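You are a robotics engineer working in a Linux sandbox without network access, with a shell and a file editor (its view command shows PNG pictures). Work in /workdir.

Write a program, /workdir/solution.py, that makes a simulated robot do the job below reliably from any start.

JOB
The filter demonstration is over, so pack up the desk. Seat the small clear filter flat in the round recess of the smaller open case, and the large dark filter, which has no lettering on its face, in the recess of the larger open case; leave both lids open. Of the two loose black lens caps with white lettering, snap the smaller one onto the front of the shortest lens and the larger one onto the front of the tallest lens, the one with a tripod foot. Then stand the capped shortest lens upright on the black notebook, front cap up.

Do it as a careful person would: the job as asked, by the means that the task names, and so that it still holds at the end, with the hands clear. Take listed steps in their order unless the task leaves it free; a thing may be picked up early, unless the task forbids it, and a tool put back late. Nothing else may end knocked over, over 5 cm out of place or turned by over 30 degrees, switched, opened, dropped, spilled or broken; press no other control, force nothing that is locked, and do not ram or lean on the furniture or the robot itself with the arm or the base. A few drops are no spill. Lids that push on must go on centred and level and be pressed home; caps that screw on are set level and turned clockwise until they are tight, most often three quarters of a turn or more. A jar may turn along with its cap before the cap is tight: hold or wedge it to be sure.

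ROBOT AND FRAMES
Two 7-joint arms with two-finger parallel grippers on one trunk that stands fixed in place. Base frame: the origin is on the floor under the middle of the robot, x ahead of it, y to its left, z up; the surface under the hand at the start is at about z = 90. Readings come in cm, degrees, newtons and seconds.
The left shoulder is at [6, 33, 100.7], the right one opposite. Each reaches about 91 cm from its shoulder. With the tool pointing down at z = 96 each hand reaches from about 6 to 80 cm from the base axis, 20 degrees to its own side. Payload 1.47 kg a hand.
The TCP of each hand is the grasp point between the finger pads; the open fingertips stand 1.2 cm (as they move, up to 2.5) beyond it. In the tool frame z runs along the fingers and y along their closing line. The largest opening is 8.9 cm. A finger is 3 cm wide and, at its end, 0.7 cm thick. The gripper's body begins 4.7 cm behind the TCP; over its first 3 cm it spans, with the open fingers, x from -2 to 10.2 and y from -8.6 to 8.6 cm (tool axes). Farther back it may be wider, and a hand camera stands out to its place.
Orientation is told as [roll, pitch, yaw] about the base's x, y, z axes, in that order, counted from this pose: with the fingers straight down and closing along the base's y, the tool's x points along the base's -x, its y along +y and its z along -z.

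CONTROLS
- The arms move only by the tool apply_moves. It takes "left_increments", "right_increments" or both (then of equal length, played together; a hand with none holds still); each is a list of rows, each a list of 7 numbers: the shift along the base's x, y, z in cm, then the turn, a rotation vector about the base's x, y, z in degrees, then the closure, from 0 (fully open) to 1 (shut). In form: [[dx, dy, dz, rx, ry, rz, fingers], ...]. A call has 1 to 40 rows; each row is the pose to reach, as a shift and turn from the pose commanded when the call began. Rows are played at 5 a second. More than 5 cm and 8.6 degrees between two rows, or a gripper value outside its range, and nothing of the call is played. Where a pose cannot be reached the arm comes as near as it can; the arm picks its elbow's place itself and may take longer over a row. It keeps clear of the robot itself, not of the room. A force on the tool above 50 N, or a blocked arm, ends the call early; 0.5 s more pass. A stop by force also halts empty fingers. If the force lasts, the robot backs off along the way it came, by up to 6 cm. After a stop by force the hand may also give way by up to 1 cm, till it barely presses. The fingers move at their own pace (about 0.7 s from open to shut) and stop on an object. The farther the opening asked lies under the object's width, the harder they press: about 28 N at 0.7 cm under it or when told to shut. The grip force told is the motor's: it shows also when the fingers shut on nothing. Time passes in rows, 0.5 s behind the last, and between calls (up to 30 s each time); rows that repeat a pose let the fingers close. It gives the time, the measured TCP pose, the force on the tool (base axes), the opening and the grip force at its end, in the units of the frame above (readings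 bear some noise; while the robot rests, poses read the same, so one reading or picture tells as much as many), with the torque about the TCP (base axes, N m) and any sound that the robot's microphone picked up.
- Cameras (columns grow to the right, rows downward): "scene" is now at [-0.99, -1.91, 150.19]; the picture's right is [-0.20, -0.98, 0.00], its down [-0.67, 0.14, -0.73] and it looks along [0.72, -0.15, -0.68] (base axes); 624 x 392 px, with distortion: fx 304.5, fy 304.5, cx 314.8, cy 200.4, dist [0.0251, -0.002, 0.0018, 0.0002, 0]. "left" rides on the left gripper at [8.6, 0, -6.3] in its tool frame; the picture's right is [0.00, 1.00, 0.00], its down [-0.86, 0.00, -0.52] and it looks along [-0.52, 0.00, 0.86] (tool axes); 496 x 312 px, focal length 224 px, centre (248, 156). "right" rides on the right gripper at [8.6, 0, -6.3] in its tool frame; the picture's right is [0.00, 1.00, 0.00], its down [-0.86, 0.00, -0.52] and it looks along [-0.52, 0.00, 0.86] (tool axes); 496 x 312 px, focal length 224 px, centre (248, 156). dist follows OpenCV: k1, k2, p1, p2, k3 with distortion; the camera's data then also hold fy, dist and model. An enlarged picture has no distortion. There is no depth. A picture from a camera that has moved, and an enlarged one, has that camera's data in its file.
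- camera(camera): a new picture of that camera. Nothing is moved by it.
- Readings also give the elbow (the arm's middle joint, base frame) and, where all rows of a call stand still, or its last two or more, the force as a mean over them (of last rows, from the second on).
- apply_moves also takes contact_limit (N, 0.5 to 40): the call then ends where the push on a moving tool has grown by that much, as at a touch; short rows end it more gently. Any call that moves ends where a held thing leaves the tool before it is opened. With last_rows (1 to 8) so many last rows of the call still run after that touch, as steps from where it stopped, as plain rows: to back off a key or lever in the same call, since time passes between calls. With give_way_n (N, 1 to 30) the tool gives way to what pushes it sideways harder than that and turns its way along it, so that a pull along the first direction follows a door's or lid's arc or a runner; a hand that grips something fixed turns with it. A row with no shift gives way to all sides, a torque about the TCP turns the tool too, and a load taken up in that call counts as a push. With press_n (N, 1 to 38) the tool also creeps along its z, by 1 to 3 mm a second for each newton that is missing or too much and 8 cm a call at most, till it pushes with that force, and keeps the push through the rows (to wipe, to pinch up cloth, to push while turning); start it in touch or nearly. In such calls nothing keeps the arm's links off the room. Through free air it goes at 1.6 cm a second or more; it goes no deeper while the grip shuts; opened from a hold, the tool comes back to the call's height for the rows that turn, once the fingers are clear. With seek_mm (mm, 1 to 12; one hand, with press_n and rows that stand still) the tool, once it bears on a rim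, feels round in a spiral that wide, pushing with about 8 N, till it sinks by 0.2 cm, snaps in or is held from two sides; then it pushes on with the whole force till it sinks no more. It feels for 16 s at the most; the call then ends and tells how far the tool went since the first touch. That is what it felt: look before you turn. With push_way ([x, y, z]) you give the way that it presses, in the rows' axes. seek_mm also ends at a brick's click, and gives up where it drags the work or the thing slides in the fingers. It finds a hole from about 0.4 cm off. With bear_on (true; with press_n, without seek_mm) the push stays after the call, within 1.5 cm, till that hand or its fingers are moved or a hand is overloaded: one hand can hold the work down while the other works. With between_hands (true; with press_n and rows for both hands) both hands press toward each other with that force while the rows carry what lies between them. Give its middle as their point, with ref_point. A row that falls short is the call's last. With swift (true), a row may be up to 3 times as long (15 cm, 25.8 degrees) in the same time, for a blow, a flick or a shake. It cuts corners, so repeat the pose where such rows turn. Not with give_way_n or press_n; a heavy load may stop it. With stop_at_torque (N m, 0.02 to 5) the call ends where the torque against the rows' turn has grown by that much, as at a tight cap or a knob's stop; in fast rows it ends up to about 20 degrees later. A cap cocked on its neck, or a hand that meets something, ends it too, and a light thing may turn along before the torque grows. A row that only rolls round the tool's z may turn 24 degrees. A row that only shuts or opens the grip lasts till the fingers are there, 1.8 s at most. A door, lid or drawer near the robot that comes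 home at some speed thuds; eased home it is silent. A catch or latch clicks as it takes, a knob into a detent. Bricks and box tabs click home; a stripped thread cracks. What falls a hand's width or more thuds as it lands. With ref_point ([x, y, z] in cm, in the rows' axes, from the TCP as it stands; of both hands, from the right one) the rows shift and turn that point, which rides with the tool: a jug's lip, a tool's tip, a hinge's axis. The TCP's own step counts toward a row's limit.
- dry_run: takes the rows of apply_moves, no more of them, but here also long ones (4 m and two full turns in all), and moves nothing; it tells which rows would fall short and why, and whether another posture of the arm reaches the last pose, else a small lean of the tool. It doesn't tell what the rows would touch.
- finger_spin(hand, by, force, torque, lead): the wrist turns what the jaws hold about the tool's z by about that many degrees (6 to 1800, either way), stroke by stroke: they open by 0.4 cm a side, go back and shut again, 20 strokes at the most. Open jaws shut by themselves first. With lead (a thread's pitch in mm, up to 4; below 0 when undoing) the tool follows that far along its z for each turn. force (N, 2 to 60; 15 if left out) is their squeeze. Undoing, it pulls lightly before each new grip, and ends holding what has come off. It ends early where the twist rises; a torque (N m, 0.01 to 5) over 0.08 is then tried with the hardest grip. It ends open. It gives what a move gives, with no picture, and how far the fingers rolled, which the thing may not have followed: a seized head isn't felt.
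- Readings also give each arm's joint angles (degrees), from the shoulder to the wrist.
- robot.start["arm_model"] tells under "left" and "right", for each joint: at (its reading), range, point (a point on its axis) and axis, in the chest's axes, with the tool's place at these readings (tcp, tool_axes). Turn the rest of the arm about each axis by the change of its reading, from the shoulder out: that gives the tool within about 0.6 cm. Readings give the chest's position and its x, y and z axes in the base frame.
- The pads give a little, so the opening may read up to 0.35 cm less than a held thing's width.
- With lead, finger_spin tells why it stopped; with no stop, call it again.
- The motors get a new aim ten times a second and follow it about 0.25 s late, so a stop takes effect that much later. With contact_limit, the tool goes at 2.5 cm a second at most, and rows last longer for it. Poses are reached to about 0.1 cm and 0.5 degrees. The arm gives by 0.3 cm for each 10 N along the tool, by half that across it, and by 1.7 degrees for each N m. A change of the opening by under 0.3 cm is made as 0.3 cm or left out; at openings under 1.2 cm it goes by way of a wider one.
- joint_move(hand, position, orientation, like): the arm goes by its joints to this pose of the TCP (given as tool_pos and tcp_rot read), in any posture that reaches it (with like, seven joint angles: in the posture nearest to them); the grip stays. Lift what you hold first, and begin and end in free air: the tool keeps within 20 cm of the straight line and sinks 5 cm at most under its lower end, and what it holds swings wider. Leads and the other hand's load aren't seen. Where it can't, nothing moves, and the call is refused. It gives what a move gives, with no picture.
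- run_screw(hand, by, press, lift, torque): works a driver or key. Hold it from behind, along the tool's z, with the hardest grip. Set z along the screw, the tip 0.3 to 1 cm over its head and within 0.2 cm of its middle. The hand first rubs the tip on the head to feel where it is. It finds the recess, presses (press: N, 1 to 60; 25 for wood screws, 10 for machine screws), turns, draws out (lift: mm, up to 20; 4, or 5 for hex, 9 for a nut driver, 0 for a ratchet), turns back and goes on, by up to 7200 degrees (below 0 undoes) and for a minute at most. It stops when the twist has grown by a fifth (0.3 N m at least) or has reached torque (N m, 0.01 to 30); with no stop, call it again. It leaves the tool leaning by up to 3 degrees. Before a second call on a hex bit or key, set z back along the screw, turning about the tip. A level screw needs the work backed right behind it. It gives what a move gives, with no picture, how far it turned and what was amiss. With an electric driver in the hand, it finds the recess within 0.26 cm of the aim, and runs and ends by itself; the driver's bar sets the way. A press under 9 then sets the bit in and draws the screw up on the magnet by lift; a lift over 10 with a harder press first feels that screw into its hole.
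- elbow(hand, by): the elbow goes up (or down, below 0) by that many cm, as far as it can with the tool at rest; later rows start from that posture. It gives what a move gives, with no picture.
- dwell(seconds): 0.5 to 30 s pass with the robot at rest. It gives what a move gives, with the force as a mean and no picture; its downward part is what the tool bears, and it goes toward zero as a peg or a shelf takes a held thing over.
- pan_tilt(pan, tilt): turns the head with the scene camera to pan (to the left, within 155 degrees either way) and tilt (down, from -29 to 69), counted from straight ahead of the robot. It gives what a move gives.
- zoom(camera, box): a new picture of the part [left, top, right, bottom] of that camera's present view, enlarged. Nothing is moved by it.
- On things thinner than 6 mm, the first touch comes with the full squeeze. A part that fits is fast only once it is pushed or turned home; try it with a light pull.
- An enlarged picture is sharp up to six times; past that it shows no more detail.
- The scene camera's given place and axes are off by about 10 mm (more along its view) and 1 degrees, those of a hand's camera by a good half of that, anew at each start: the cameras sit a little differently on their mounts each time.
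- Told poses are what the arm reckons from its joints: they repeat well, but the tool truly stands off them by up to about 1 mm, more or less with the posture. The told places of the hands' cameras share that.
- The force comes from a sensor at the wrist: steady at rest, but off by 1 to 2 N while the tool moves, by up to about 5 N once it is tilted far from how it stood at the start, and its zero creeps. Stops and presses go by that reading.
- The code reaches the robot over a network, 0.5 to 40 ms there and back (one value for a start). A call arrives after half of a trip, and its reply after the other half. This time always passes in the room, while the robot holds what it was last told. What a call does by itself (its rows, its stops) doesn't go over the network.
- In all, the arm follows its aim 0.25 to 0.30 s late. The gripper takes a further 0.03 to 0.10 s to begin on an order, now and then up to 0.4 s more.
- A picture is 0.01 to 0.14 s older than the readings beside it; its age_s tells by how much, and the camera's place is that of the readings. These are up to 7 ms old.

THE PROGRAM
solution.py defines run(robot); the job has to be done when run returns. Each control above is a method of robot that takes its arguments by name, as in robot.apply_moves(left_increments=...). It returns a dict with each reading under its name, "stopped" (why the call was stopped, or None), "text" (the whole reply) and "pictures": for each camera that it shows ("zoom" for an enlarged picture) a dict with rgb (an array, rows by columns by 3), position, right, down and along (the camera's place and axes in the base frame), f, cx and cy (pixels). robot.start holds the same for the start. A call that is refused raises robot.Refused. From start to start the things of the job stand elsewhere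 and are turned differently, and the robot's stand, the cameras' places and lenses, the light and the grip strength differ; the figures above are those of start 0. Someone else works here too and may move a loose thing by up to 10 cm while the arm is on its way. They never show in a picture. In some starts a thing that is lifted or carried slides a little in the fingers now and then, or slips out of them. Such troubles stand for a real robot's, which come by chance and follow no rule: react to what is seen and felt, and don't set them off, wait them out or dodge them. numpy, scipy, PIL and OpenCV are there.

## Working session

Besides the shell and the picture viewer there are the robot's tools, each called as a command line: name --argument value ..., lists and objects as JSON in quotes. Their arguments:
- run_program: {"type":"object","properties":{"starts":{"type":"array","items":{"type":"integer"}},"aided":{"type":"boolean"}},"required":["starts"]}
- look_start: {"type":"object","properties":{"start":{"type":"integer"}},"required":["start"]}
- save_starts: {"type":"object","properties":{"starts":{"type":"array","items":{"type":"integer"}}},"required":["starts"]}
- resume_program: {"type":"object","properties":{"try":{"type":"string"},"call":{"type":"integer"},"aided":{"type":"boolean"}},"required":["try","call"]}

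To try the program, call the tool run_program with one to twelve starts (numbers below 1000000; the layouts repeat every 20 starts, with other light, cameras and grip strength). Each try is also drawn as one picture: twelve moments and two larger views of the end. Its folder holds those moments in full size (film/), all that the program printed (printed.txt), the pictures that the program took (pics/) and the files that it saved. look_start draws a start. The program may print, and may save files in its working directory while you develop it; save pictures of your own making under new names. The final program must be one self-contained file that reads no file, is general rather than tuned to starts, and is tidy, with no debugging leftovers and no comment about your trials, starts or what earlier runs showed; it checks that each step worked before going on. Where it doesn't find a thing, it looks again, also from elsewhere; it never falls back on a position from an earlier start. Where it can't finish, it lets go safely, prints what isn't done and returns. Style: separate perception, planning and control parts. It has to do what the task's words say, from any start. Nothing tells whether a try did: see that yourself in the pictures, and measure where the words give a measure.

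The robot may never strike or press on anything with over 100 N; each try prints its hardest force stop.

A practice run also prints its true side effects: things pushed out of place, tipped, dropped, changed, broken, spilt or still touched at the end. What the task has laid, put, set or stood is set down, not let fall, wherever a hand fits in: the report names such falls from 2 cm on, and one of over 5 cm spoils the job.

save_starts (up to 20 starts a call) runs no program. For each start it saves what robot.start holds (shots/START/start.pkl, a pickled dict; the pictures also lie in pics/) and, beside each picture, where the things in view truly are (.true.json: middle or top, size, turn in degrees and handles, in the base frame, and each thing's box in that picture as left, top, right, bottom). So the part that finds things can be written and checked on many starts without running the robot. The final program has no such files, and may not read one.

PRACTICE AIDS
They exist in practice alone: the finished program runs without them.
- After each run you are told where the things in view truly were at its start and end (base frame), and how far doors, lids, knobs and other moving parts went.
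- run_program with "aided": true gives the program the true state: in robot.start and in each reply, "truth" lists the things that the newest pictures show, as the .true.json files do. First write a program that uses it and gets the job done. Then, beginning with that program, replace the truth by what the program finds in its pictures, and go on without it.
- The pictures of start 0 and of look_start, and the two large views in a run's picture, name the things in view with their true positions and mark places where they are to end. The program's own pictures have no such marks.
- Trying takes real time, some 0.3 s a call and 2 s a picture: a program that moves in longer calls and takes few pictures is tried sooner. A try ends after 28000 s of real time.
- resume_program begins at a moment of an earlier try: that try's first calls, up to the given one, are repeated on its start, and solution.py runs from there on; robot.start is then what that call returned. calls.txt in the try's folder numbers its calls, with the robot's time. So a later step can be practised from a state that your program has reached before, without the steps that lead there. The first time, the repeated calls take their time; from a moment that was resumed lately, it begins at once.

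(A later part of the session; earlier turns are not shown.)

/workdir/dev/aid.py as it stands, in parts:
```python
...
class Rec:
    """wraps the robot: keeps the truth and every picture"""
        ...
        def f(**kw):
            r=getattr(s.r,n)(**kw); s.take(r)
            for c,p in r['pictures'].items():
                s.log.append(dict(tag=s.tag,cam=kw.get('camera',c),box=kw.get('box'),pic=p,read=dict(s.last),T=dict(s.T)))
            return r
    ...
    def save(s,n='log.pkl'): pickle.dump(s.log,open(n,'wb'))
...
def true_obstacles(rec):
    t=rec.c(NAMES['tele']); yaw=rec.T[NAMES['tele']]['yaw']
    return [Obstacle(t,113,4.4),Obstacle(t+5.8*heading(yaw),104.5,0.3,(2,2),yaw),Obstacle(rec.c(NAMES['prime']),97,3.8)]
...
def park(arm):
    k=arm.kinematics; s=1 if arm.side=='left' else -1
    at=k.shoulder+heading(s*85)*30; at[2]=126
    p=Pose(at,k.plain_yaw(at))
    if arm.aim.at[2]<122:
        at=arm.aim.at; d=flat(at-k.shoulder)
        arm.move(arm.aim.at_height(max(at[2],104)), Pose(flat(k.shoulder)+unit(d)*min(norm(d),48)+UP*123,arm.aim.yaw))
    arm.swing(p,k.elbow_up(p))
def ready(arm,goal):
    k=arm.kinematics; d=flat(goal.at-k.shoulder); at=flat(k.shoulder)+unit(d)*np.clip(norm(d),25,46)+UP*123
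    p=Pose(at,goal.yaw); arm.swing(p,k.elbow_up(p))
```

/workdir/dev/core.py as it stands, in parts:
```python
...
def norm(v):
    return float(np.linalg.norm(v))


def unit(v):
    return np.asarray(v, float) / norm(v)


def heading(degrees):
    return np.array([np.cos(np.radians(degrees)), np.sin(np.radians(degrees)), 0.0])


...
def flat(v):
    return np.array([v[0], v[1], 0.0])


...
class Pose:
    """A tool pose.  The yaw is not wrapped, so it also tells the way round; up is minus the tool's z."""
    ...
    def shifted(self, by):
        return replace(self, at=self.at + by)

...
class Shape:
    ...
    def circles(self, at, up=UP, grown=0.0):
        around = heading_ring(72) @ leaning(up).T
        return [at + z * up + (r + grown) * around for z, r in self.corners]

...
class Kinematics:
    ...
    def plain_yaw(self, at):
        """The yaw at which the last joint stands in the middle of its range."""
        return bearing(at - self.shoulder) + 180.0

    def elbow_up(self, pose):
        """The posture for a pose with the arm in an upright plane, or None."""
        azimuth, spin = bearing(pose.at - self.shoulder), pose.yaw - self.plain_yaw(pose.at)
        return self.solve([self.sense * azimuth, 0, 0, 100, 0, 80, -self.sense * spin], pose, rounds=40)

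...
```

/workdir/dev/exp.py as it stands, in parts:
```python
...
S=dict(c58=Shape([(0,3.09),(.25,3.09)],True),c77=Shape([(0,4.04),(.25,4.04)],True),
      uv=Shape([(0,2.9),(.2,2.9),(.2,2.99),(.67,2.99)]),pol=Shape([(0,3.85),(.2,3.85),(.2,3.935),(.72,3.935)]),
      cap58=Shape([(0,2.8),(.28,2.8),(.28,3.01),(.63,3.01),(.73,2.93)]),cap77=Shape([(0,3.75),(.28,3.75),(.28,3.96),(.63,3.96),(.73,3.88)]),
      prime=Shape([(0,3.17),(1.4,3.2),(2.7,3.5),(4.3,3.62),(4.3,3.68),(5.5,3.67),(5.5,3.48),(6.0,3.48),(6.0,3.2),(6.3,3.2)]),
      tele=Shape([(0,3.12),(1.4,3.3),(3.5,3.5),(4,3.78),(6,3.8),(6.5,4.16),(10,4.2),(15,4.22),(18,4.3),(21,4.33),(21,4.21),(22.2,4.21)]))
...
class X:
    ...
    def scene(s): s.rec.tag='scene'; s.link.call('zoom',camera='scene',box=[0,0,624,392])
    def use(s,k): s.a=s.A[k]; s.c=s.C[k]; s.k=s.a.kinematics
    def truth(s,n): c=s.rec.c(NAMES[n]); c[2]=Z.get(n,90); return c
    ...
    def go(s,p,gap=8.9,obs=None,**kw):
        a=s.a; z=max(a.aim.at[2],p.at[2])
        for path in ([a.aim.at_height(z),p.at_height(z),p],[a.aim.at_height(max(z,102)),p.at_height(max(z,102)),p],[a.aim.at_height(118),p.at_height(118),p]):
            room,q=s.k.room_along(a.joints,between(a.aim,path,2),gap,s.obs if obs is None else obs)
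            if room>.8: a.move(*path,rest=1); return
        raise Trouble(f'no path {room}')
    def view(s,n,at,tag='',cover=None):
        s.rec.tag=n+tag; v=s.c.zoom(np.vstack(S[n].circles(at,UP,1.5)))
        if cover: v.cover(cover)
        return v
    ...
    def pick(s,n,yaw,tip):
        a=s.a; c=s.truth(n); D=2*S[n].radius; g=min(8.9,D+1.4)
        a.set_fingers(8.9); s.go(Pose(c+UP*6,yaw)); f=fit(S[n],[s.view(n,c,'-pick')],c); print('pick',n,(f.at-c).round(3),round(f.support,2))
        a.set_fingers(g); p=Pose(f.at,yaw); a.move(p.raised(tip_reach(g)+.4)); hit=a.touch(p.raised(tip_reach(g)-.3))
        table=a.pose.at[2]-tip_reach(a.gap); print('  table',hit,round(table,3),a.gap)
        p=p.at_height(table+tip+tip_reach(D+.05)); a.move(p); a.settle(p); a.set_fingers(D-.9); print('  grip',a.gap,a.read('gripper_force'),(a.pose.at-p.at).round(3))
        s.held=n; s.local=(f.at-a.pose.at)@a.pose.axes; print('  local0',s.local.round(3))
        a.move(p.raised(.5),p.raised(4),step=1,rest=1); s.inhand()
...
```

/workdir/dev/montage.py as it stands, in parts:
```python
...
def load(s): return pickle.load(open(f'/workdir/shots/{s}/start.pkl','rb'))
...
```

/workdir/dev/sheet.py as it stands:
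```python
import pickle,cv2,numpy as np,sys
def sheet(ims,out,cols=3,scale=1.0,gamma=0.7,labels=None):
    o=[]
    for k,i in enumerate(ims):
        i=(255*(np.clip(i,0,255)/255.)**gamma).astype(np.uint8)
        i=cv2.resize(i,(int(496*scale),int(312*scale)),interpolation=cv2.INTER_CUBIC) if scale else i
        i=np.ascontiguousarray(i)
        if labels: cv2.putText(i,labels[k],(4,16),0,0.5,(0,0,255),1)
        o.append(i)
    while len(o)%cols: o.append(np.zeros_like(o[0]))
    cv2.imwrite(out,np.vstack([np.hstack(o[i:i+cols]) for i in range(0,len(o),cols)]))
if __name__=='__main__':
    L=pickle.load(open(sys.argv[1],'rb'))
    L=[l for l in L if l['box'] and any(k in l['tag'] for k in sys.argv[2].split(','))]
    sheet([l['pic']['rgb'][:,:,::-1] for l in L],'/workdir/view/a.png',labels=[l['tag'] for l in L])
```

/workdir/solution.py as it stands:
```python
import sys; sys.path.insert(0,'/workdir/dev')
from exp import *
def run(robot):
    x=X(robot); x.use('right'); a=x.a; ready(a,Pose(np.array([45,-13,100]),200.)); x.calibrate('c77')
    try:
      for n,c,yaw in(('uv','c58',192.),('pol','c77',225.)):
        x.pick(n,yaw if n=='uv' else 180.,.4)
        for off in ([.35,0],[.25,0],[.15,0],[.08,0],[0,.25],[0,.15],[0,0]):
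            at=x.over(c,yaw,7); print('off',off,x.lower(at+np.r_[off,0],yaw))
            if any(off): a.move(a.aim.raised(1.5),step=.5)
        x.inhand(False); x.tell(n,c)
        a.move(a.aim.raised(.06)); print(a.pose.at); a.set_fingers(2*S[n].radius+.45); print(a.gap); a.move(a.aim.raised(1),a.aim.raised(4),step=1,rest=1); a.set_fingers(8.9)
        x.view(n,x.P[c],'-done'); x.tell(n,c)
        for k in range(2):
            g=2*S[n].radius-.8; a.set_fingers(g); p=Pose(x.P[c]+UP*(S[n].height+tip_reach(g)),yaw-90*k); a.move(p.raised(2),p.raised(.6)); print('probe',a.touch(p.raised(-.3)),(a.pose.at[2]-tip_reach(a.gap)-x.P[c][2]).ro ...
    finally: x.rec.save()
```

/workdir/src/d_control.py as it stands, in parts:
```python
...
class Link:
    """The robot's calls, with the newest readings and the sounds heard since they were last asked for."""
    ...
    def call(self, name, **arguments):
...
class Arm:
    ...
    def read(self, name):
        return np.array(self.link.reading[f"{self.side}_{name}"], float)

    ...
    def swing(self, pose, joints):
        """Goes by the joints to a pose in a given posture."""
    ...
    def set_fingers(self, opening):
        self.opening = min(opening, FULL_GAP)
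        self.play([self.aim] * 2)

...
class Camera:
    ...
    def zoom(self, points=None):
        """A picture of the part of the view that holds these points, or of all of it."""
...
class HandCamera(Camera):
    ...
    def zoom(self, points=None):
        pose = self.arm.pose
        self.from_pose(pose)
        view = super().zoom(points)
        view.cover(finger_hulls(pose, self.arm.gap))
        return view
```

run_program --starts '[0]' --aided true

```text
start 0: the program ran to its end; ended at 272 s after 243 calls; force stops 0; side effects: none; picture: runs/010_start0/film.png
truly, at the start (base frame, cm): 58mm UV filter middle [42.4, -4.5, 90.3], turned -67.0 degrees; 58mm UV filter case top [59.4, 1.5, 90.3], turned 147.0 degrees; 77mm polarizing filter middle [34.0, -13.0, 90.2], turned -90.0 degrees; 77mm polarizing filter case top [49.0, -13.0, 90.3], turned 90.0 degrees; standard prime lens middle [43.0, -26.0, 93.6], turned -90.0 degrees; telephoto zoom lens middle [47.0, 15.0, 101.5], turned -90.0 degrees; standard prime rear cap middle [43.0, -26.0, 90.7], turned -90.0 degrees; notebook middle [47.0, -43.0, 90.6], turned -90.0 degrees; telephoto lens focus ring middle [47.0, 15.0, 107.3], turned to 0.0 degrees (shut 0.0, open 110.0); telephoto lens zoom ring middle [47.0, 15.0, 102.5], turned to 0.0 degrees (shut 0.0, open 80.0); standard lens focus ring middle [43.0, -26.0, 94.9], turned to 0.0 degrees (shut 0.0, open 110.0); tripod collar middle [47.0, 13.6, 97.2], turned to 0.0 degrees (shut 0.0, open 90.0); standard prime front cap middle [32.0, -29.0, 90.4], turned -90.0 degrees; 77mm polarizer ring middle [34.0, -13.0, 90.6], turned to -0.0 degrees (shut 0.0, open 360.0); telephoto zoom front cap middle [33.0, 15.0, 90.4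], turned -90.0 degrees; telephoto zoom rear cap middle [47.0, 15.0, 90.7], turned -90.0 degrees
truly, at the end (base frame, cm): 58mm UV filter middle [42.4, -4.5, 90.3], turned -67.0 degrees; 58mm UV filter case top [59.4, 1.5, 90.3], turned 147.0 degrees; 77mm polarizing filter middle [32.6, -6.7, 90.2], turned -90.0 degrees; 77mm polarizing filter case top [49.0, -12.9, 90.3], turned 90.0 degrees; standard prime lens middle [43.0, -26.0, 93.6], turned -90.0 degrees; telephoto zoom lens middle [47.0, 15.0, 101.5], turned -90.0 degrees; standard prime rear cap middle [43.0, -26.0, 90.7], turned -90.0 degrees; notebook middle [47.0, -43.0, 90.6], turned -90.0 degrees; 77mm polarizing filter case middle [49.0, -12.9, 90.4], turned 90.0 degrees; 77mm polarizing filter case lid middle [58.8, -12.9, 90.6], turned to 175.0 degrees (shut 0.0, open 175.0); standard lens focus ring middle [43.0, -26.0, 94.9], turned to 0.0 degrees (shut 0.0, open 110.0); 77mm polarizer ring middle [32.6, -6.7, 90.6], turned to -9.2 degrees (shut 0.0, open 360.0); 58mm UV filter case middle [59.4, 1.5, 90.4], turned 147.0 degrees; standard prime front cap middle [32.0, -29.0, 90.4], turned -90.0 degrees; 58mm neutral density filter case lid middle [65.4, -32.6, 91.2], turned to -0.0 degrees (shut 0.0, open 175.0); 58mm neutral density filter middle [65.3, -32.6, 90.6], turned -46.0 degrees
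truly, parts that move: telephoto lens focus ring turns from 0 (shut) to 110 (open) degrees: 0 at the start, 0 to 0 on the way, 0 at the end; telephoto lens zoom ring turns from 0 (shut) to 80 (open) degrees: 0 at the start, 0 to 0 on the way, 0 at the end; standard lens focus ring turns from 0 (shut) to 110 (open) degrees: 0 at the start, 0 to 0 on the way, 0 at the end; tripod collar turns from 0 (shut) to 90 (open) degrees: 0 at the start, 0 to 0 on the way, 0 at the end; 77mm polarizer ring turns from 0 (shut) to 360 (open) degrees: -0 at the start, -9.2 to 0.3 on the way, -9.2 at the end; 77mm polarizing filter case lid turns from 0 (shut) to 175 (open) degrees: 175 at the start, 175 to 175 on the way, 175 at the end; 58mm neutral density filter case lid turns from 0 (shut) to 175 (open) degrees: -0 at the start, -0 to -0 on the way, -0 at the end; 58mm UV filter case lid turns from 0 (shut) to 175 (open) degrees: 175 at the start, 175 to 175 on the way, 175 at the end
 90.583 7.39
  grip 5.09 0.0 [-0.05  -0.037 -0.09 ]
  local0 [ 0.062 -0.02   2.998]
  held [ 0.062 -0.02   2.998] 0.0 0.0 free [ 0.062 -0.02   2.998] [-0. -0.] 0.0
  over c58 [-0.043 -0.078 -0.003] 0.89 1.0
off [0.35, 0] (False, array([ 0.034, -0.05 , -0.245]))
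  over c58 [-0.045 -0.072  0.002] 0.93 1.0
off [0.25, 0] (False, array([-0.004, -0.097, -0.26 ]))
  over c58 [-0.049 -0.065  0.003] 0.91 1.0
off [0.15, 0] (False, array([-0.02 , -0.083, -0.231]))
  over c58 [-0.045 -0.066  0.007] 0.91 1.0
off [0.08, 0] (False, array([ 0.006,  0.118, -0.225]))
  over c58 [-0.034 -0.077  0.008] 0.91 1.0
off [0, 0.25] (False, array([ 0.035,  0.029, -0.226]))
  over c58 [-0.043 -0.086  0.005] 0.9 1.0
off [0, 0.15] (False, array([ 0.014,  0.038, -0.233]))
  over c58 [-0.041 -0.079  0.007] 0.89 1.0
off [0, 0] (False, array([ 0.031,  0.061, -0.194]))
  held [0.179 0.082 2.998] 0.64 0.55 free [0.376 0.097 2.717] [-1.8  4.1] 0.45
   truth uv [42.4, -4.5, 90.3] tilt 0 yaw -67.0 [90.0, 90.7]
   truth c58 [59.4, 1.5, 90.4] tilt 0 yaw 147.0 [90.0, 90.7]
[59.34  1.45 93.15]
6.4
   truth uv [42.4, -4.5, 90.3] tilt 0 yaw -67.0 [90.0, 90.7]
   truth c58 [59.4, 1.5, 90.4] tilt 0 yaw 147.0 [90.0, 90.7]
probe False 0.359
probe False 0.379
pick pol [0. 0. 0.] 0.0
  table True 90.475 8.96
  grip 7.04 0.9 [ 0.04  -0.01   0.105]
  local0 [-0.045  0.004  2.58 ]
  held [-0.045  0.004  2.58 ] 0.0 0.0 free [-0.045  0.004  2.58 ] [0. 0.] 0.0
  over c77 [-0.018 -0.051  0.   ] 0.72 1.0
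off [0.35, 0] (False, array([-0.038, -0.106, -0.24 ]))
  over c77 [ 0.016 -0.045  0.003] 0.72 1.0
off [0.25, 0] (False, array([-0.041, -0.112, -0.273]))
  over c77 [ 0.016 -0.055  0.007] 0.72 1.0
off [0.15, 0] (False, array([ 0.009,  0.018, -0.167]))
  over c77 [-0.014 -0.077  0.01 ] 0.71 1.0
off [0.08, 0] (False, array([-0.002, -0.   , -0.13 ]))
  over c77 [-0.018 -0.031  0.014] 0.72 1.0
off [0, 0.25] (False, array([ 0.012,  0.054, -0.224]))
  over c77 [-0.027 -0.064  0.01 ] 0.71 1.0
off [0, 0.15] (False, array([ 0.032,  0.007, -0.22 ]))
  over c77 [-0.031 -0.072  0.008] 0.72 1.0
off [0, 0] (False, array([-0.015,  0.014, -0.208]))
  held [0.258 0.059 2.576] 0.71 0.4 free [0.416 0.041 2.501] [ 0.4 -0.3] 0.72
   truth pol [32.6, -6.7, 90.2] tilt 0 yaw -90.0 [90.0, 90.5]
   truth c77 [49.0, -12.9, 90.4] tilt 0 yaw 90.0 [90.0, 90.7]
[ 49.01 -12.88  92.84]
8.29
   truth pol [32.6, -6.7, 90.2] tilt 0 yaw -90.0 [90.0, 90.5]
   truth c77 [49.0, -12.9, 90.4] tilt 0 yaw 90.0 [90.0, 90.7]
probe False 0.454
probe False 0.424
```

```bash
cd /workdir; head -8 runs/010_start0/printed.txt; python3 - <<'E'
import sys; sys.path.insert(0,'dev')
import pickle,cv2,numpy as np
from sheet import sheet
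L=pickle.load(open('runs/010_start0/log.pkl','rb'))
for i,l in enumerate(L):
    if i<10 or 'pol' in l['tag'] or 'uv' in l['tag']: print(i,l['tag'],l['box'],l['read']['time_s'],l['read']['right_tool_pos'],l['T']['77mm polarizing filter']['centre'],l['T']['58mm UV filter']['centre'])
K=[l for l in L if 'pol' in l['tag'] or 'uv' in l['tag']]
sheet([l['pic']['rgb'][:,:,::-1] for l in K],'view/a.png',cols=4,scale=0.7,labels=[l['tag'] for l in K])
E
```

```text
cal 6 [ 0.061 -0.369  0.411 -0.009 -0.002  0.001] [-0.03830283 -0.07311342  0.00066697] 0.9979166666666667
pick uv [-0.05  -0.073  0.002] 0.64
  table True 90.583 7.39
  grip 5.09 0.0 [-0.05  -0.037 -0.09 ]
  local0 [ 0.062 -0.02   2.998]
  held [ 0.062 -0.02   2.998] 0.0 0.0 free [ 0.062 -0.02   2.998] [-0. -0.] 0.0
  over c58 [-0.043 -0.078 -0.003] 0.89 1.0
off [0.35, 0] (False, array([ 0.034, -0.05 , -0.245]))
0 scene [0, 0, 624, 392] 8.4 [8.6, -62.89, 125.99] [34.0, -13.0, 90.2] [42.4, -4.5, 90.3]
1 c77 [131, 79, 364, 225] 17.8 [48.97, -13.01, 97.33] [34.0, -13.0, 90.2] [42.4, -4.5, 90.3]
2 c77 [225, 91, 385, 192] 19.6 [54.72, -16.53, 105.3] [34.0, -13.0, 90.2] [42.4, -4.5, 90.3]
3 c77 [132, 78, 365, 225] 24.3 [48.95, -12.98, 97.31] [34.0, -13.0, 90.2] [42.4, -4.5, 90.3]
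4 c77 [111, 91, 271, 192] 26.1 [54.23, -17.22, 105.29] [34.0, -13.0, 90.2] [42.4, -4.5, 90.3]
5 c77 [132, 79, 364, 225] 30.8 [48.99, -12.97, 97.34] [34.0, -13.0, 90.2] [42.4, -4.5, 90.3]
6 c77 [111, 91, 271, 191] 32.6 [49.96, -6.38, 105.35] [34.0, -13.0, 90.2] [42.4, -4.5, 90.3]
7 uv-pick [145, 106, 350, 234] 39.7 [42.35, -4.49, 95.97] [34.0, -13.0, 90.2] [42.4, -4.5, 90.3]
8 uv-held [133, 130, 361, 273] 57.8 [42.3, -4.69, 97.03] [34.0, -13.0, 90.2] [42.4, -4.5, 90.3]
9 c58-over [145, 51, 346, 177] 60.0 [57.36, 0.92, 100.23] [34.0, -13.0, 90.2] [42.4, -4.5, 90.3]
16 uv-held [133, 130, 361, 273] 139.2 [59.34, 1.45, 93.13] [34.0, -13.0, 90.2] [42.4, -4.5, 90.3]
17 uv-done [150, 100, 348, 224] 144.2 [59.27, 1.48, 97.22] [34.0, -13.0, 90.2] [42.4, -4.5, 90.3]
18 pol-pick [125, 89, 371, 243] 162.2 [33.99, -12.95, 95.99] [32.4, -6.5, 90.2] [42.4, -4.5, 90.3]
19 pol-held [108, 116, 387, 291] 181.1 [33.91, -13.09, 96.4] [32.6, -6.7, 90.2] [42.4, -4.5, 90.3]
27 pol-held [108, 116, 386, 291] 254.6 [48.98, -12.92, 92.7] [32.6, -6.7, 90.2] [42.4, -4.5, 90.3]
28 pol-done [127, 88, 368, 239] 259.5 [49.01, -12.92, 96.79] [32.6, -6.7, 90.2] [42.4, -4.5, 90.3]
```

View /workdir/view/a.png

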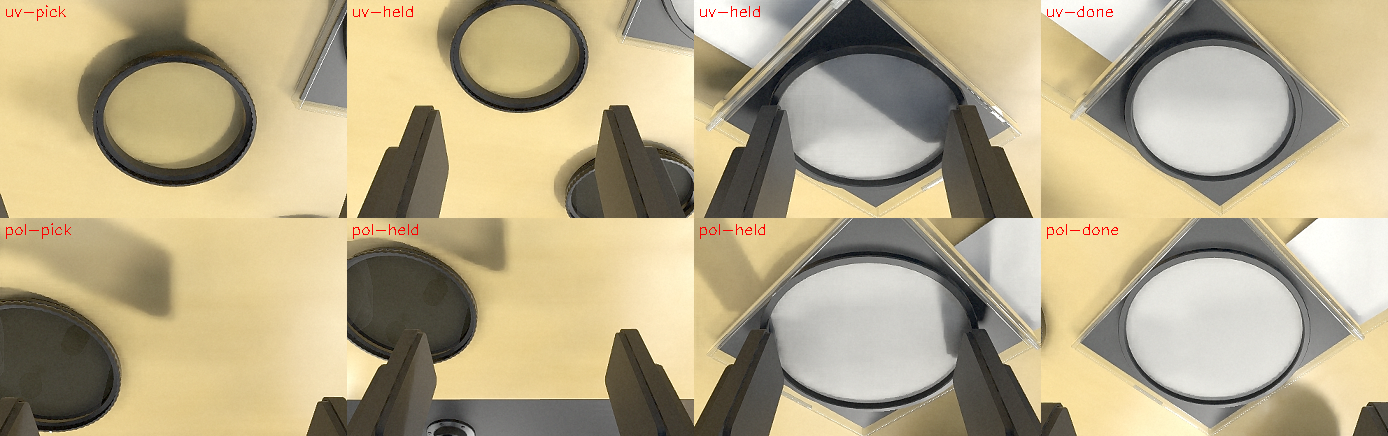

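```bash
cd /workdir; python3 - <<'E'
s=open('dev/exp.py').read()
s=s.replace("a.set_fingers(8.9); s.go(Pose(c+UP*6,yaw)); f=fit(S[n],[s.view(n,c,'-pick')],c); print('pick',n,(f.at-c).round(3),round(f.support,2))",
"""a.set_fingers(8.9)
        for _ in range(3):
            c=s.truth(n); s.go(Pose(c+UP*6,yaw)); f=fit(S[n],[s.view(n,c,'-pick')],c); print('pick',n,(f.at-c).round(3),round(f.support,2))
            if norm(s.truth(n)-c)<.3: break
            s.scene()""")
open('dev/exp.py','w').write(s)
s=open('solution.py').read()
s=s.replace("x.pick(n,yaw if n=='uv' else 180.,.4)","x.pick(n,150. if n=='uv' else 180.,.4)")
open('solution.py','w').write(s)
E
```

```text
(no output)
```

run_program --starts '[0]' --aided true

```text
start 0: the program crashed; ended at 41 s after 23 calls; force stops 0; side effects: none; picture: runs/011_start0/film.png
truly, at the start (base frame, cm): 58mm UV filter middle [42.4, -4.5, 90.3], turned -67.0 degrees; 58mm UV filter case top [59.4, 1.5, 90.3], turned 147.0 degrees; 77mm polarizing filter middle [34.0, -13.0, 90.2], turned -90.0 degrees; 77mm polarizing filter case top [49.0, -13.0, 90.3], turned 90.0 degrees; standard prime lens middle [43.0, -26.0, 93.6], turned -90.0 degrees; telephoto zoom lens middle [47.0, 15.0, 101.5], turned -90.0 degrees; standard prime rear cap middle [43.0, -26.0, 90.7], turned -90.0 degrees; notebook middle [47.0, -43.0, 90.6], turned -90.0 degrees; telephoto lens focus ring middle [47.0, 15.0, 107.3], turned to 0.0 degrees (shut 0.0, open 110.0); telephoto lens zoom ring middle [47.0, 15.0, 102.5], turned to 0.0 degrees (shut 0.0, open 80.0); standard lens focus ring middle [43.0, -26.0, 94.9], turned to 0.0 degrees (shut 0.0, open 110.0); tripod collar middle [47.0, 13.6, 97.2], turned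 to 0.0 degrees (shut 0.0, open 90.0); standard prime front cap middle [32.0, -29.0, 90.4], turned -90.0 degrees; 77mm polarizer ring middle [34.0, -13.0, 90.6], turned to -0.0 degrees (shut 0.0, open 360.0); telephoto zoom front cap middle [33.0, 15.0, 90.4], turned -90.0 degrees; telephoto zoom rear cap middle [47.0, 15.0, 90.7], turned -90.0 degrees
truly, at the end (base frame, cm): 58mm UV filter middle [41.2, 1.6, 90.3], turned -67.0 degrees; 58mm UV filter case top [59.4, 1.5, 90.3], turned 147.0 degrees; 77mm polarizing filter middle [34.0, -13.0, 90.2], turned -90.0 degrees; 77mm polarizing filter case top [49.0, -13.0, 90.3], turned 90.0 degrees; standard prime lens middle [43.0, -26.0, 93.6], turned -90.0 degrees; telephoto zoom lens middle [47.0, 15.0, 101.5], turned -90.0 degrees; standard prime rear cap middle [43.0, -26.0, 90.7], turned -90.0 degrees; notebook middle [47.0, -43.0, 90.6], turned -90.0 degrees; 77mm polarizing filter case middle [49.0, -13.0, 90.4], turned 90.0 degrees; 77mm polarizer ring middle [34.0, -13.0, 90.6], turned to -0.0 degrees (shut 0.0, open 360.0); tripod collar middle [47.0, 13.6, 97.2], turned to 0.0 degrees (shut 0.0, open 90.0); 58mm UV filter case middle [59.4, 1.5, 90.4], turned 147.0 degrees; 77mm polarizing filter case lid middle [58.8, -13.0, 90.6], turned to 175.0 degrees (shut 0.0, open 175.0); telephoto zoom rear cap middle [47.0, 15.0, 90.7], turned -90.0 degrees; telephoto lens zoom ring middle [47.0, 15.0, 102.5], turned to 0.0 degrees (shut 0.0, open 80.0); standard lens focus ring middle [43.0, -26.0, 94.9], turned to 0.0 degrees (shut 0.0, open 110.0)
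truly, parts that move: telephoto lens focus ring turns from 0 (shut) to 110 (open) degrees: 0 at the start, 0 to 0 on the way, 0 at the end; telephoto lens zoom ring turns from 0 (shut) to 80 (open) degrees: 0 at the start, 0 to 0 on the way, 0 at the end; standard lens focus ring turns from 0 (shut) to 110 (open) degrees: 0 at the start, 0 to 0 on the way, 0 at the end; tripod collar turns from 0 (shut) to 90 (open) degrees: 0 at the start, 0 to 0 on the way, 0 at the end; 77mm polarizer ring turns from 0 (shut) to 360 (open) degrees: -0 at the start, -0 to -0 on the way, -0 at the end; 77mm polarizing filter case lid turns from 0 (shut) to 175 (open) degrees: 175 at the start, 175 to 175 on the way, 175 at the end; 58mm neutral density filter case lid turns from 0 (shut) to 175 (open) degrees: -0 at the start, -0 to -0 on the way, -0 at the end
cal 6 [ 0.057 -0.375  0.409 -0.009 -0.002 -0.   ] [-0.03924845 -0.07304255  0.0006064 ] 0.996875
pick uv [0. 0. 0.] 0.0
Traceback (most recent call last):
  File "solution.py", line 7, in run
    x.pick(n,150. if n=='uv' else 180.,.4)
    ~~~~~~^^^^^^^^^^^^^^^^^^^^^^^^^^^^^^^^
  File "/workdir/dev/exp.py", line 41, in pick
    c=s.truth(n); s.go(Pose(c+UP*6,yaw)); f=fit(S[n],[s.view(n,c,'-pick')],c); print('pick',n,(f.at-c).round(3),round(f.support,2))
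                  ~~~~^^^^^^^^^^^^^^^^^^
  File "/workdir/dev/exp.py", line 23, in go
    raise Trouble(f'no path {room}')
core.Trouble: no path -1.4500000000000042
```

```bash
cd /workdir; head -8 runs/011_start0/printed.txt
```

```text
cal 6 [ 0.057 -0.375  0.409 -0.009 -0.002 -0.   ] [-0.03924845 -0.07304255  0.0006064 ] 0.996875
pick uv [0. 0. 0.] 0.0
Traceback (most recent call last):
  File "solution.py", line 7, in run
```

```bash
cd /workdir; cat > solution.py <<'E'
import sys; sys.path.insert(0,'/workdir/dev')
from exp import *
def run(robot):
    x=X.__new__(X); x.rec=Rec(robot); x.link=Link(x.rec); x.A={k:Arm(x.link,k) for k in('left','right')}; x.C={k:HandCamera(x.link,a) for k,a in x.A.items()}
    pan,tilt=robot.start['head pan, tilt']
    try:
        for a in x.A.values(): park(a)
        x.scene()
        for d in(-30,30): x.link.call('pan_tilt',pan=pan+d,tilt=50); x.scene()
        for side,s in(('left',1),('right',-1)):
            x.use(side); k=x.k
            for az in(45,5,-35):
                at=flat(k.shoulder)+heading(s*az)*45+UP*124; p=Pose(at,k.plain_yaw(at),unit(UP-np.tan(np.radians(25))*heading(s*az)))
                try: x.a.swing(p,k.elbow_up(p)); x.rec.tag='over'; x.c.zoom()
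                except Trouble as e: print(e)
            park(x.a)
        x.obs=true_obstacles(x.rec)
        for side in('left','right'):
            x.use(side); k=x.k; o=x.A['left' if side=='right' else 'right'].kinematics; go=False
            for n in('c58','c77','pol','uv'):
                c=x.truth(n)
                if norm(c-k.shoulder)>norm(c-o.shoulder): continue
                got=0
                for spin,h in((90,12),(-90,12),(0,12),(45,15),(-45,15),(140,15),(-140,15),(0,25),(90,25)):
                    p=Pose(c+UP*h,k.plain_yaw(c)+spin); d=flat(p.at-k.shoulder); p=p.shifted(-unit(d)*max(0,norm(d)-62))
                    try:
                        if not go: ready(x.a,p); go=True
                        x.go(p)
                    except Trouble: continue
                    x.rec.tag=n; x.c.zoom(np.vstack(S[n].circles(c,UP,4))); got+=1
                    if got==2: break
            if go: park(x.a)
    except Trouble as e: print(e)
    finally: x.rec.save()
E
python3 -c "
import pickle; s=pickle.load(open('shots/0/start.pkl','rb')); print([k for k in s], s['head pan, tilt'])"
```

```text
['stopped', 'text', 'time_s', 'left_tool_pos', 'left_tcp_rot', 'left_force', 'left_ft_torque', 'left_finger_gap', 'left_gripper_force', 'left_joint angles', 'left_elbow', 'right_tool_pos', 'right_tcp_rot', 'right_force', 'right_ft_torque', 'right_finger_gap', 'right_gripper_force', 'right_joint angles', 'right_elbow', 'chest position', 'chest axes', 'head pan, tilt', 'pictures', 'arm_model'] [-11.7, 42.8]
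```

run_program --starts '[23,29]' --aided true

```text
start 23: the program ran to its end; ended at 86 s after 47 calls; force stops 0; side effects: none; picture: runs/012_start23/film.png
truly, at the start (base frame, cm): 58mm UV filter middle [37.3, 16.5, 90.3], turned -123.0 degrees; 58mm UV filter case top [59.4, 16.4, 90.3], turned -141.0 degrees; 77mm polarizing filter middle [44.0, 7.0, 90.2], turned -90.0 degrees; 77mm polarizing filter case top [59.0, 7.3, 90.9], turned 90.0 degrees; standard prime lens middle [53.0, -6.0, 93.6], turned -90.0 degrees; telephoto zoom lens middle [57.0, 35.0, 101.5], turned -90.0 degrees; standard prime rear cap middle [53.0, -6.0, 90.7], turned -90.0 degrees; notebook middle [57.0, -23.0, 90.6], turned -90.0 degrees; standard prime front cap middle [42.0, -9.0, 90.4], turned -90.0 degrees; standard lens focus ring middle [53.0, -6.0, 94.9], turned to 0.0 degrees (shut 0.0, open 110.0); 77mm polarizer ring middle [44.0, 7.0, 90.6], turned to -0.0 degrees (shut 0.0, open 360.0); telephoto lens focus ring middle [57.0, 35.0, 107.3], turned to 0.0 degrees (shut 0.0, open 110.0)
truly, at the end (base frame, cm): 58mm UV filter middle [37.3, 16.5, 90.3], turned -123.0 degrees; 58mm UV filter case top [59.4, 16.4, 90.3], turned -141.0 degrees; 77mm polarizing filter middle [44.0, 7.0, 90.2], turned -90.0 degrees; 77mm polarizing filter case top [59.0, 7.3, 90.9], turned 90.0 degrees; standard prime lens middle [53.0, -6.0, 93.6], turned -90.0 degrees; telephoto zoom lens middle [57.0, 35.0, 101.5], turned -90.0 degrees; standard prime rear cap middle [53.0, -6.0, 90.7], turned -90.0 degrees; notebook middle [57.0, -23.0, 90.6], turned -90.0 degrees
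truly, parts that move: standard lens focus ring turns from 0 (shut) to 110 (open) degrees: 0 at the start, 0 to 0 on the way, 0 at the end; 77mm polarizer ring turns from 0 (shut) to 360 (open) degrees: -0 at the start, -0 to -0 on the way, -0 at the end; telephoto lens focus ring turns from 0 (shut) to 110 (open) degrees: 0 at the start, 0 to 0 on the way, 0 at the end; telephoto lens zoom ring turns from 0 (shut) to 80 (open) degrees: 0 at the start, 0 to 0 on the way, 0 at the end; tripod collar turns from 0 (shut) to 90 (open) degrees: 0 at the start, 0 to 0 on the way, 0 at the end; 58mm UV filter case lid turns from 0 (shut) to 175 (open) degrees: 175 at the start, 175 to 175 on the way, 175 at the end; wide lens focus ring turns from 0 (shut) to 110 (open) degrees: 0 at the start, 0 to 0 on the way, 0 at the end; 77mm polarizing filter case lid turns from 0 (shut) to 175 (open) degrees: 175 at the start, 175 to 175 on the way, 175 at the end

start 29: the program ran to its end; ended at 81 s after 45 calls; force stops 0; side effects: none; picture: runs/012_start29/film.png
truly, at the start (base frame, cm): 58mm UV filter middle [18.3, 47.3, 90.3], turned 4.0 degrees; 58mm UV filter case top [30.8, 71.1, 90.3], turned 175.0 degrees; 77mm polarizing filter middle [33.2, 36.1, 90.2], turned -45.0 degrees; 77mm polarizing filter case top [43.8, 46.7, 90.3], turned 135.0 degrees; standard prime lens middle [48.8, 33.2, 93.6], turned -45.0 degrees; telephoto zoom lens middle [22.6, 65.0, 101.5], turned -45.0 degrees; standard prime rear cap middle [48.8, 33.2, 90.7], turned -45.0 degrees; notebook middle [65.0, 23.7, 90.6], turned -142.0 degrees; telephoto lens focus ring middle [22.6, 65.0, 107.3], turned to 0.0 degrees (shut 0.0, open 110.0); telephoto lens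 zoom ring middle [22.6, 65.0, 102.5], turned to 0.0 degrees (shut 0.0, open 80.0); 77mm polarizer ring middle [33.2, 36.1, 90.6], turned to -0.0 degrees (shut 0.0, open 360.0); standard lens focus ring middle [48.8, 33.2, 94.9], turned to 0.0 degrees (shut 0.0, open 110.0); tripod collar middle [23.6, 64.1, 97.2], turned to 0.0 degrees (shut 0.0, open 90.0); standard prime front cap middle [43.1, 23.3, 90.4], turned -45.0 degrees; 77mm polarizing filter case middle [43.8, 46.7, 90.4], turned 135.0 degrees; telephoto zoom front cap middle [12.7, 55.2, 90.4], turned -45.0 degrees
truly, at the end (base frame, cm): 58mm UV filter middle [18.3, 47.3, 90.3], turned 4.0 degrees; 58mm UV filter case top [30.8, 71.1, 90.3], turned 175.0 degrees; 77mm polarizing filter middle [33.2, 36.1, 90.2], turned -45.0 degrees; 77mm polarizing filter case top [43.8, 46.7, 90.3], turned 135.0 degrees; standard prime lens middle [48.8, 33.2, 93.6], turned -45.0 degrees; telephoto zoom lens middle [22.6, 65.0, 101.5], turned -45.0 degrees; standard prime rear cap middle [48.8, 33.2, 90.7], turned -45.0 degrees; notebook middle [65.0, 23.7, 90.6], turned -142.0 degrees; telephoto lens focus ring middle [22.6, 65.0, 107.3], turned to 0.0 degrees (shut 0.0, open 110.0); telephoto lens zoom ring middle [22.6, 65.0, 102.5], turned to 0.0 degrees (shut 0.0, open 80.0); tripod collar middle [23.6, 64.1, 97.2], turned to 0.0 degrees (shut 0.0, open 90.0); telephoto zoom front cap middle [12.7, 55.2, 90.4], turned -45.0 degrees; telephoto zoom rear cap middle [22.6, 65.1, 90.7], turned -45.0 degrees; 58mm UV filter case middle [30.8, 71.0, 90.4], turned 175.0 degrees
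truly, parts that move: telephoto lens focus ring turns from 0 (shut) to 110 (open) degrees: 0 at the start, 0 to 0 on the way, 0 at the end; telephoto lens zoom ring turns from 0 (shut) to 80 (open) degrees: 0 at the start, 0 to 0 on the way, 0 at the end; 77mm polarizer ring turns from 0 (shut) to 360 (open) degrees: -0 at the start, -0 to -0 on the way, -0 at the end; standard lens focus ring turns from 0 (shut) to 110 (open) degrees: 0 at the start, 0 to 0 on the way, 0 at the end; tripod collar turns from 0 (shut) to 90 (open) degrees: 0 at the start, 0 to 0 on the way, 0 at the end; 58mm UV filter case lid turns from 0 (shut) to 175 (open) degrees: 175 at the start, 175 to 175 on the way, 175 at the end; 77mm polarizing filter case lid turns from 0 (shut) to 175 (open) degrees: 175 at the start, 175 to 175 on the way, 175 at the end; 58mm polarizing filter case lid turns from 0 (shut) to 175 (open) degrees: -0 at the start, -0 to -0 on the way, -0 at the end
```

```bash
cd /workdir; python3 - <<'E'
import sys; sys.path.insert(0,'dev')
import pickle,cv2,numpy as np
from sheet import sheet
K=[]
for s in(23,29):
    L=pickle.load(open(f'runs/012_start{s}/log.pkl','rb')); K+=L[:14]
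sheet([l['pic']['rgb'][:,:,::-1] for l in K],'view/a.png',cols=5,scale=0.8,gamma=.85,labels=[l['tag'] for l in K])
E
```

```text
(no output)
```

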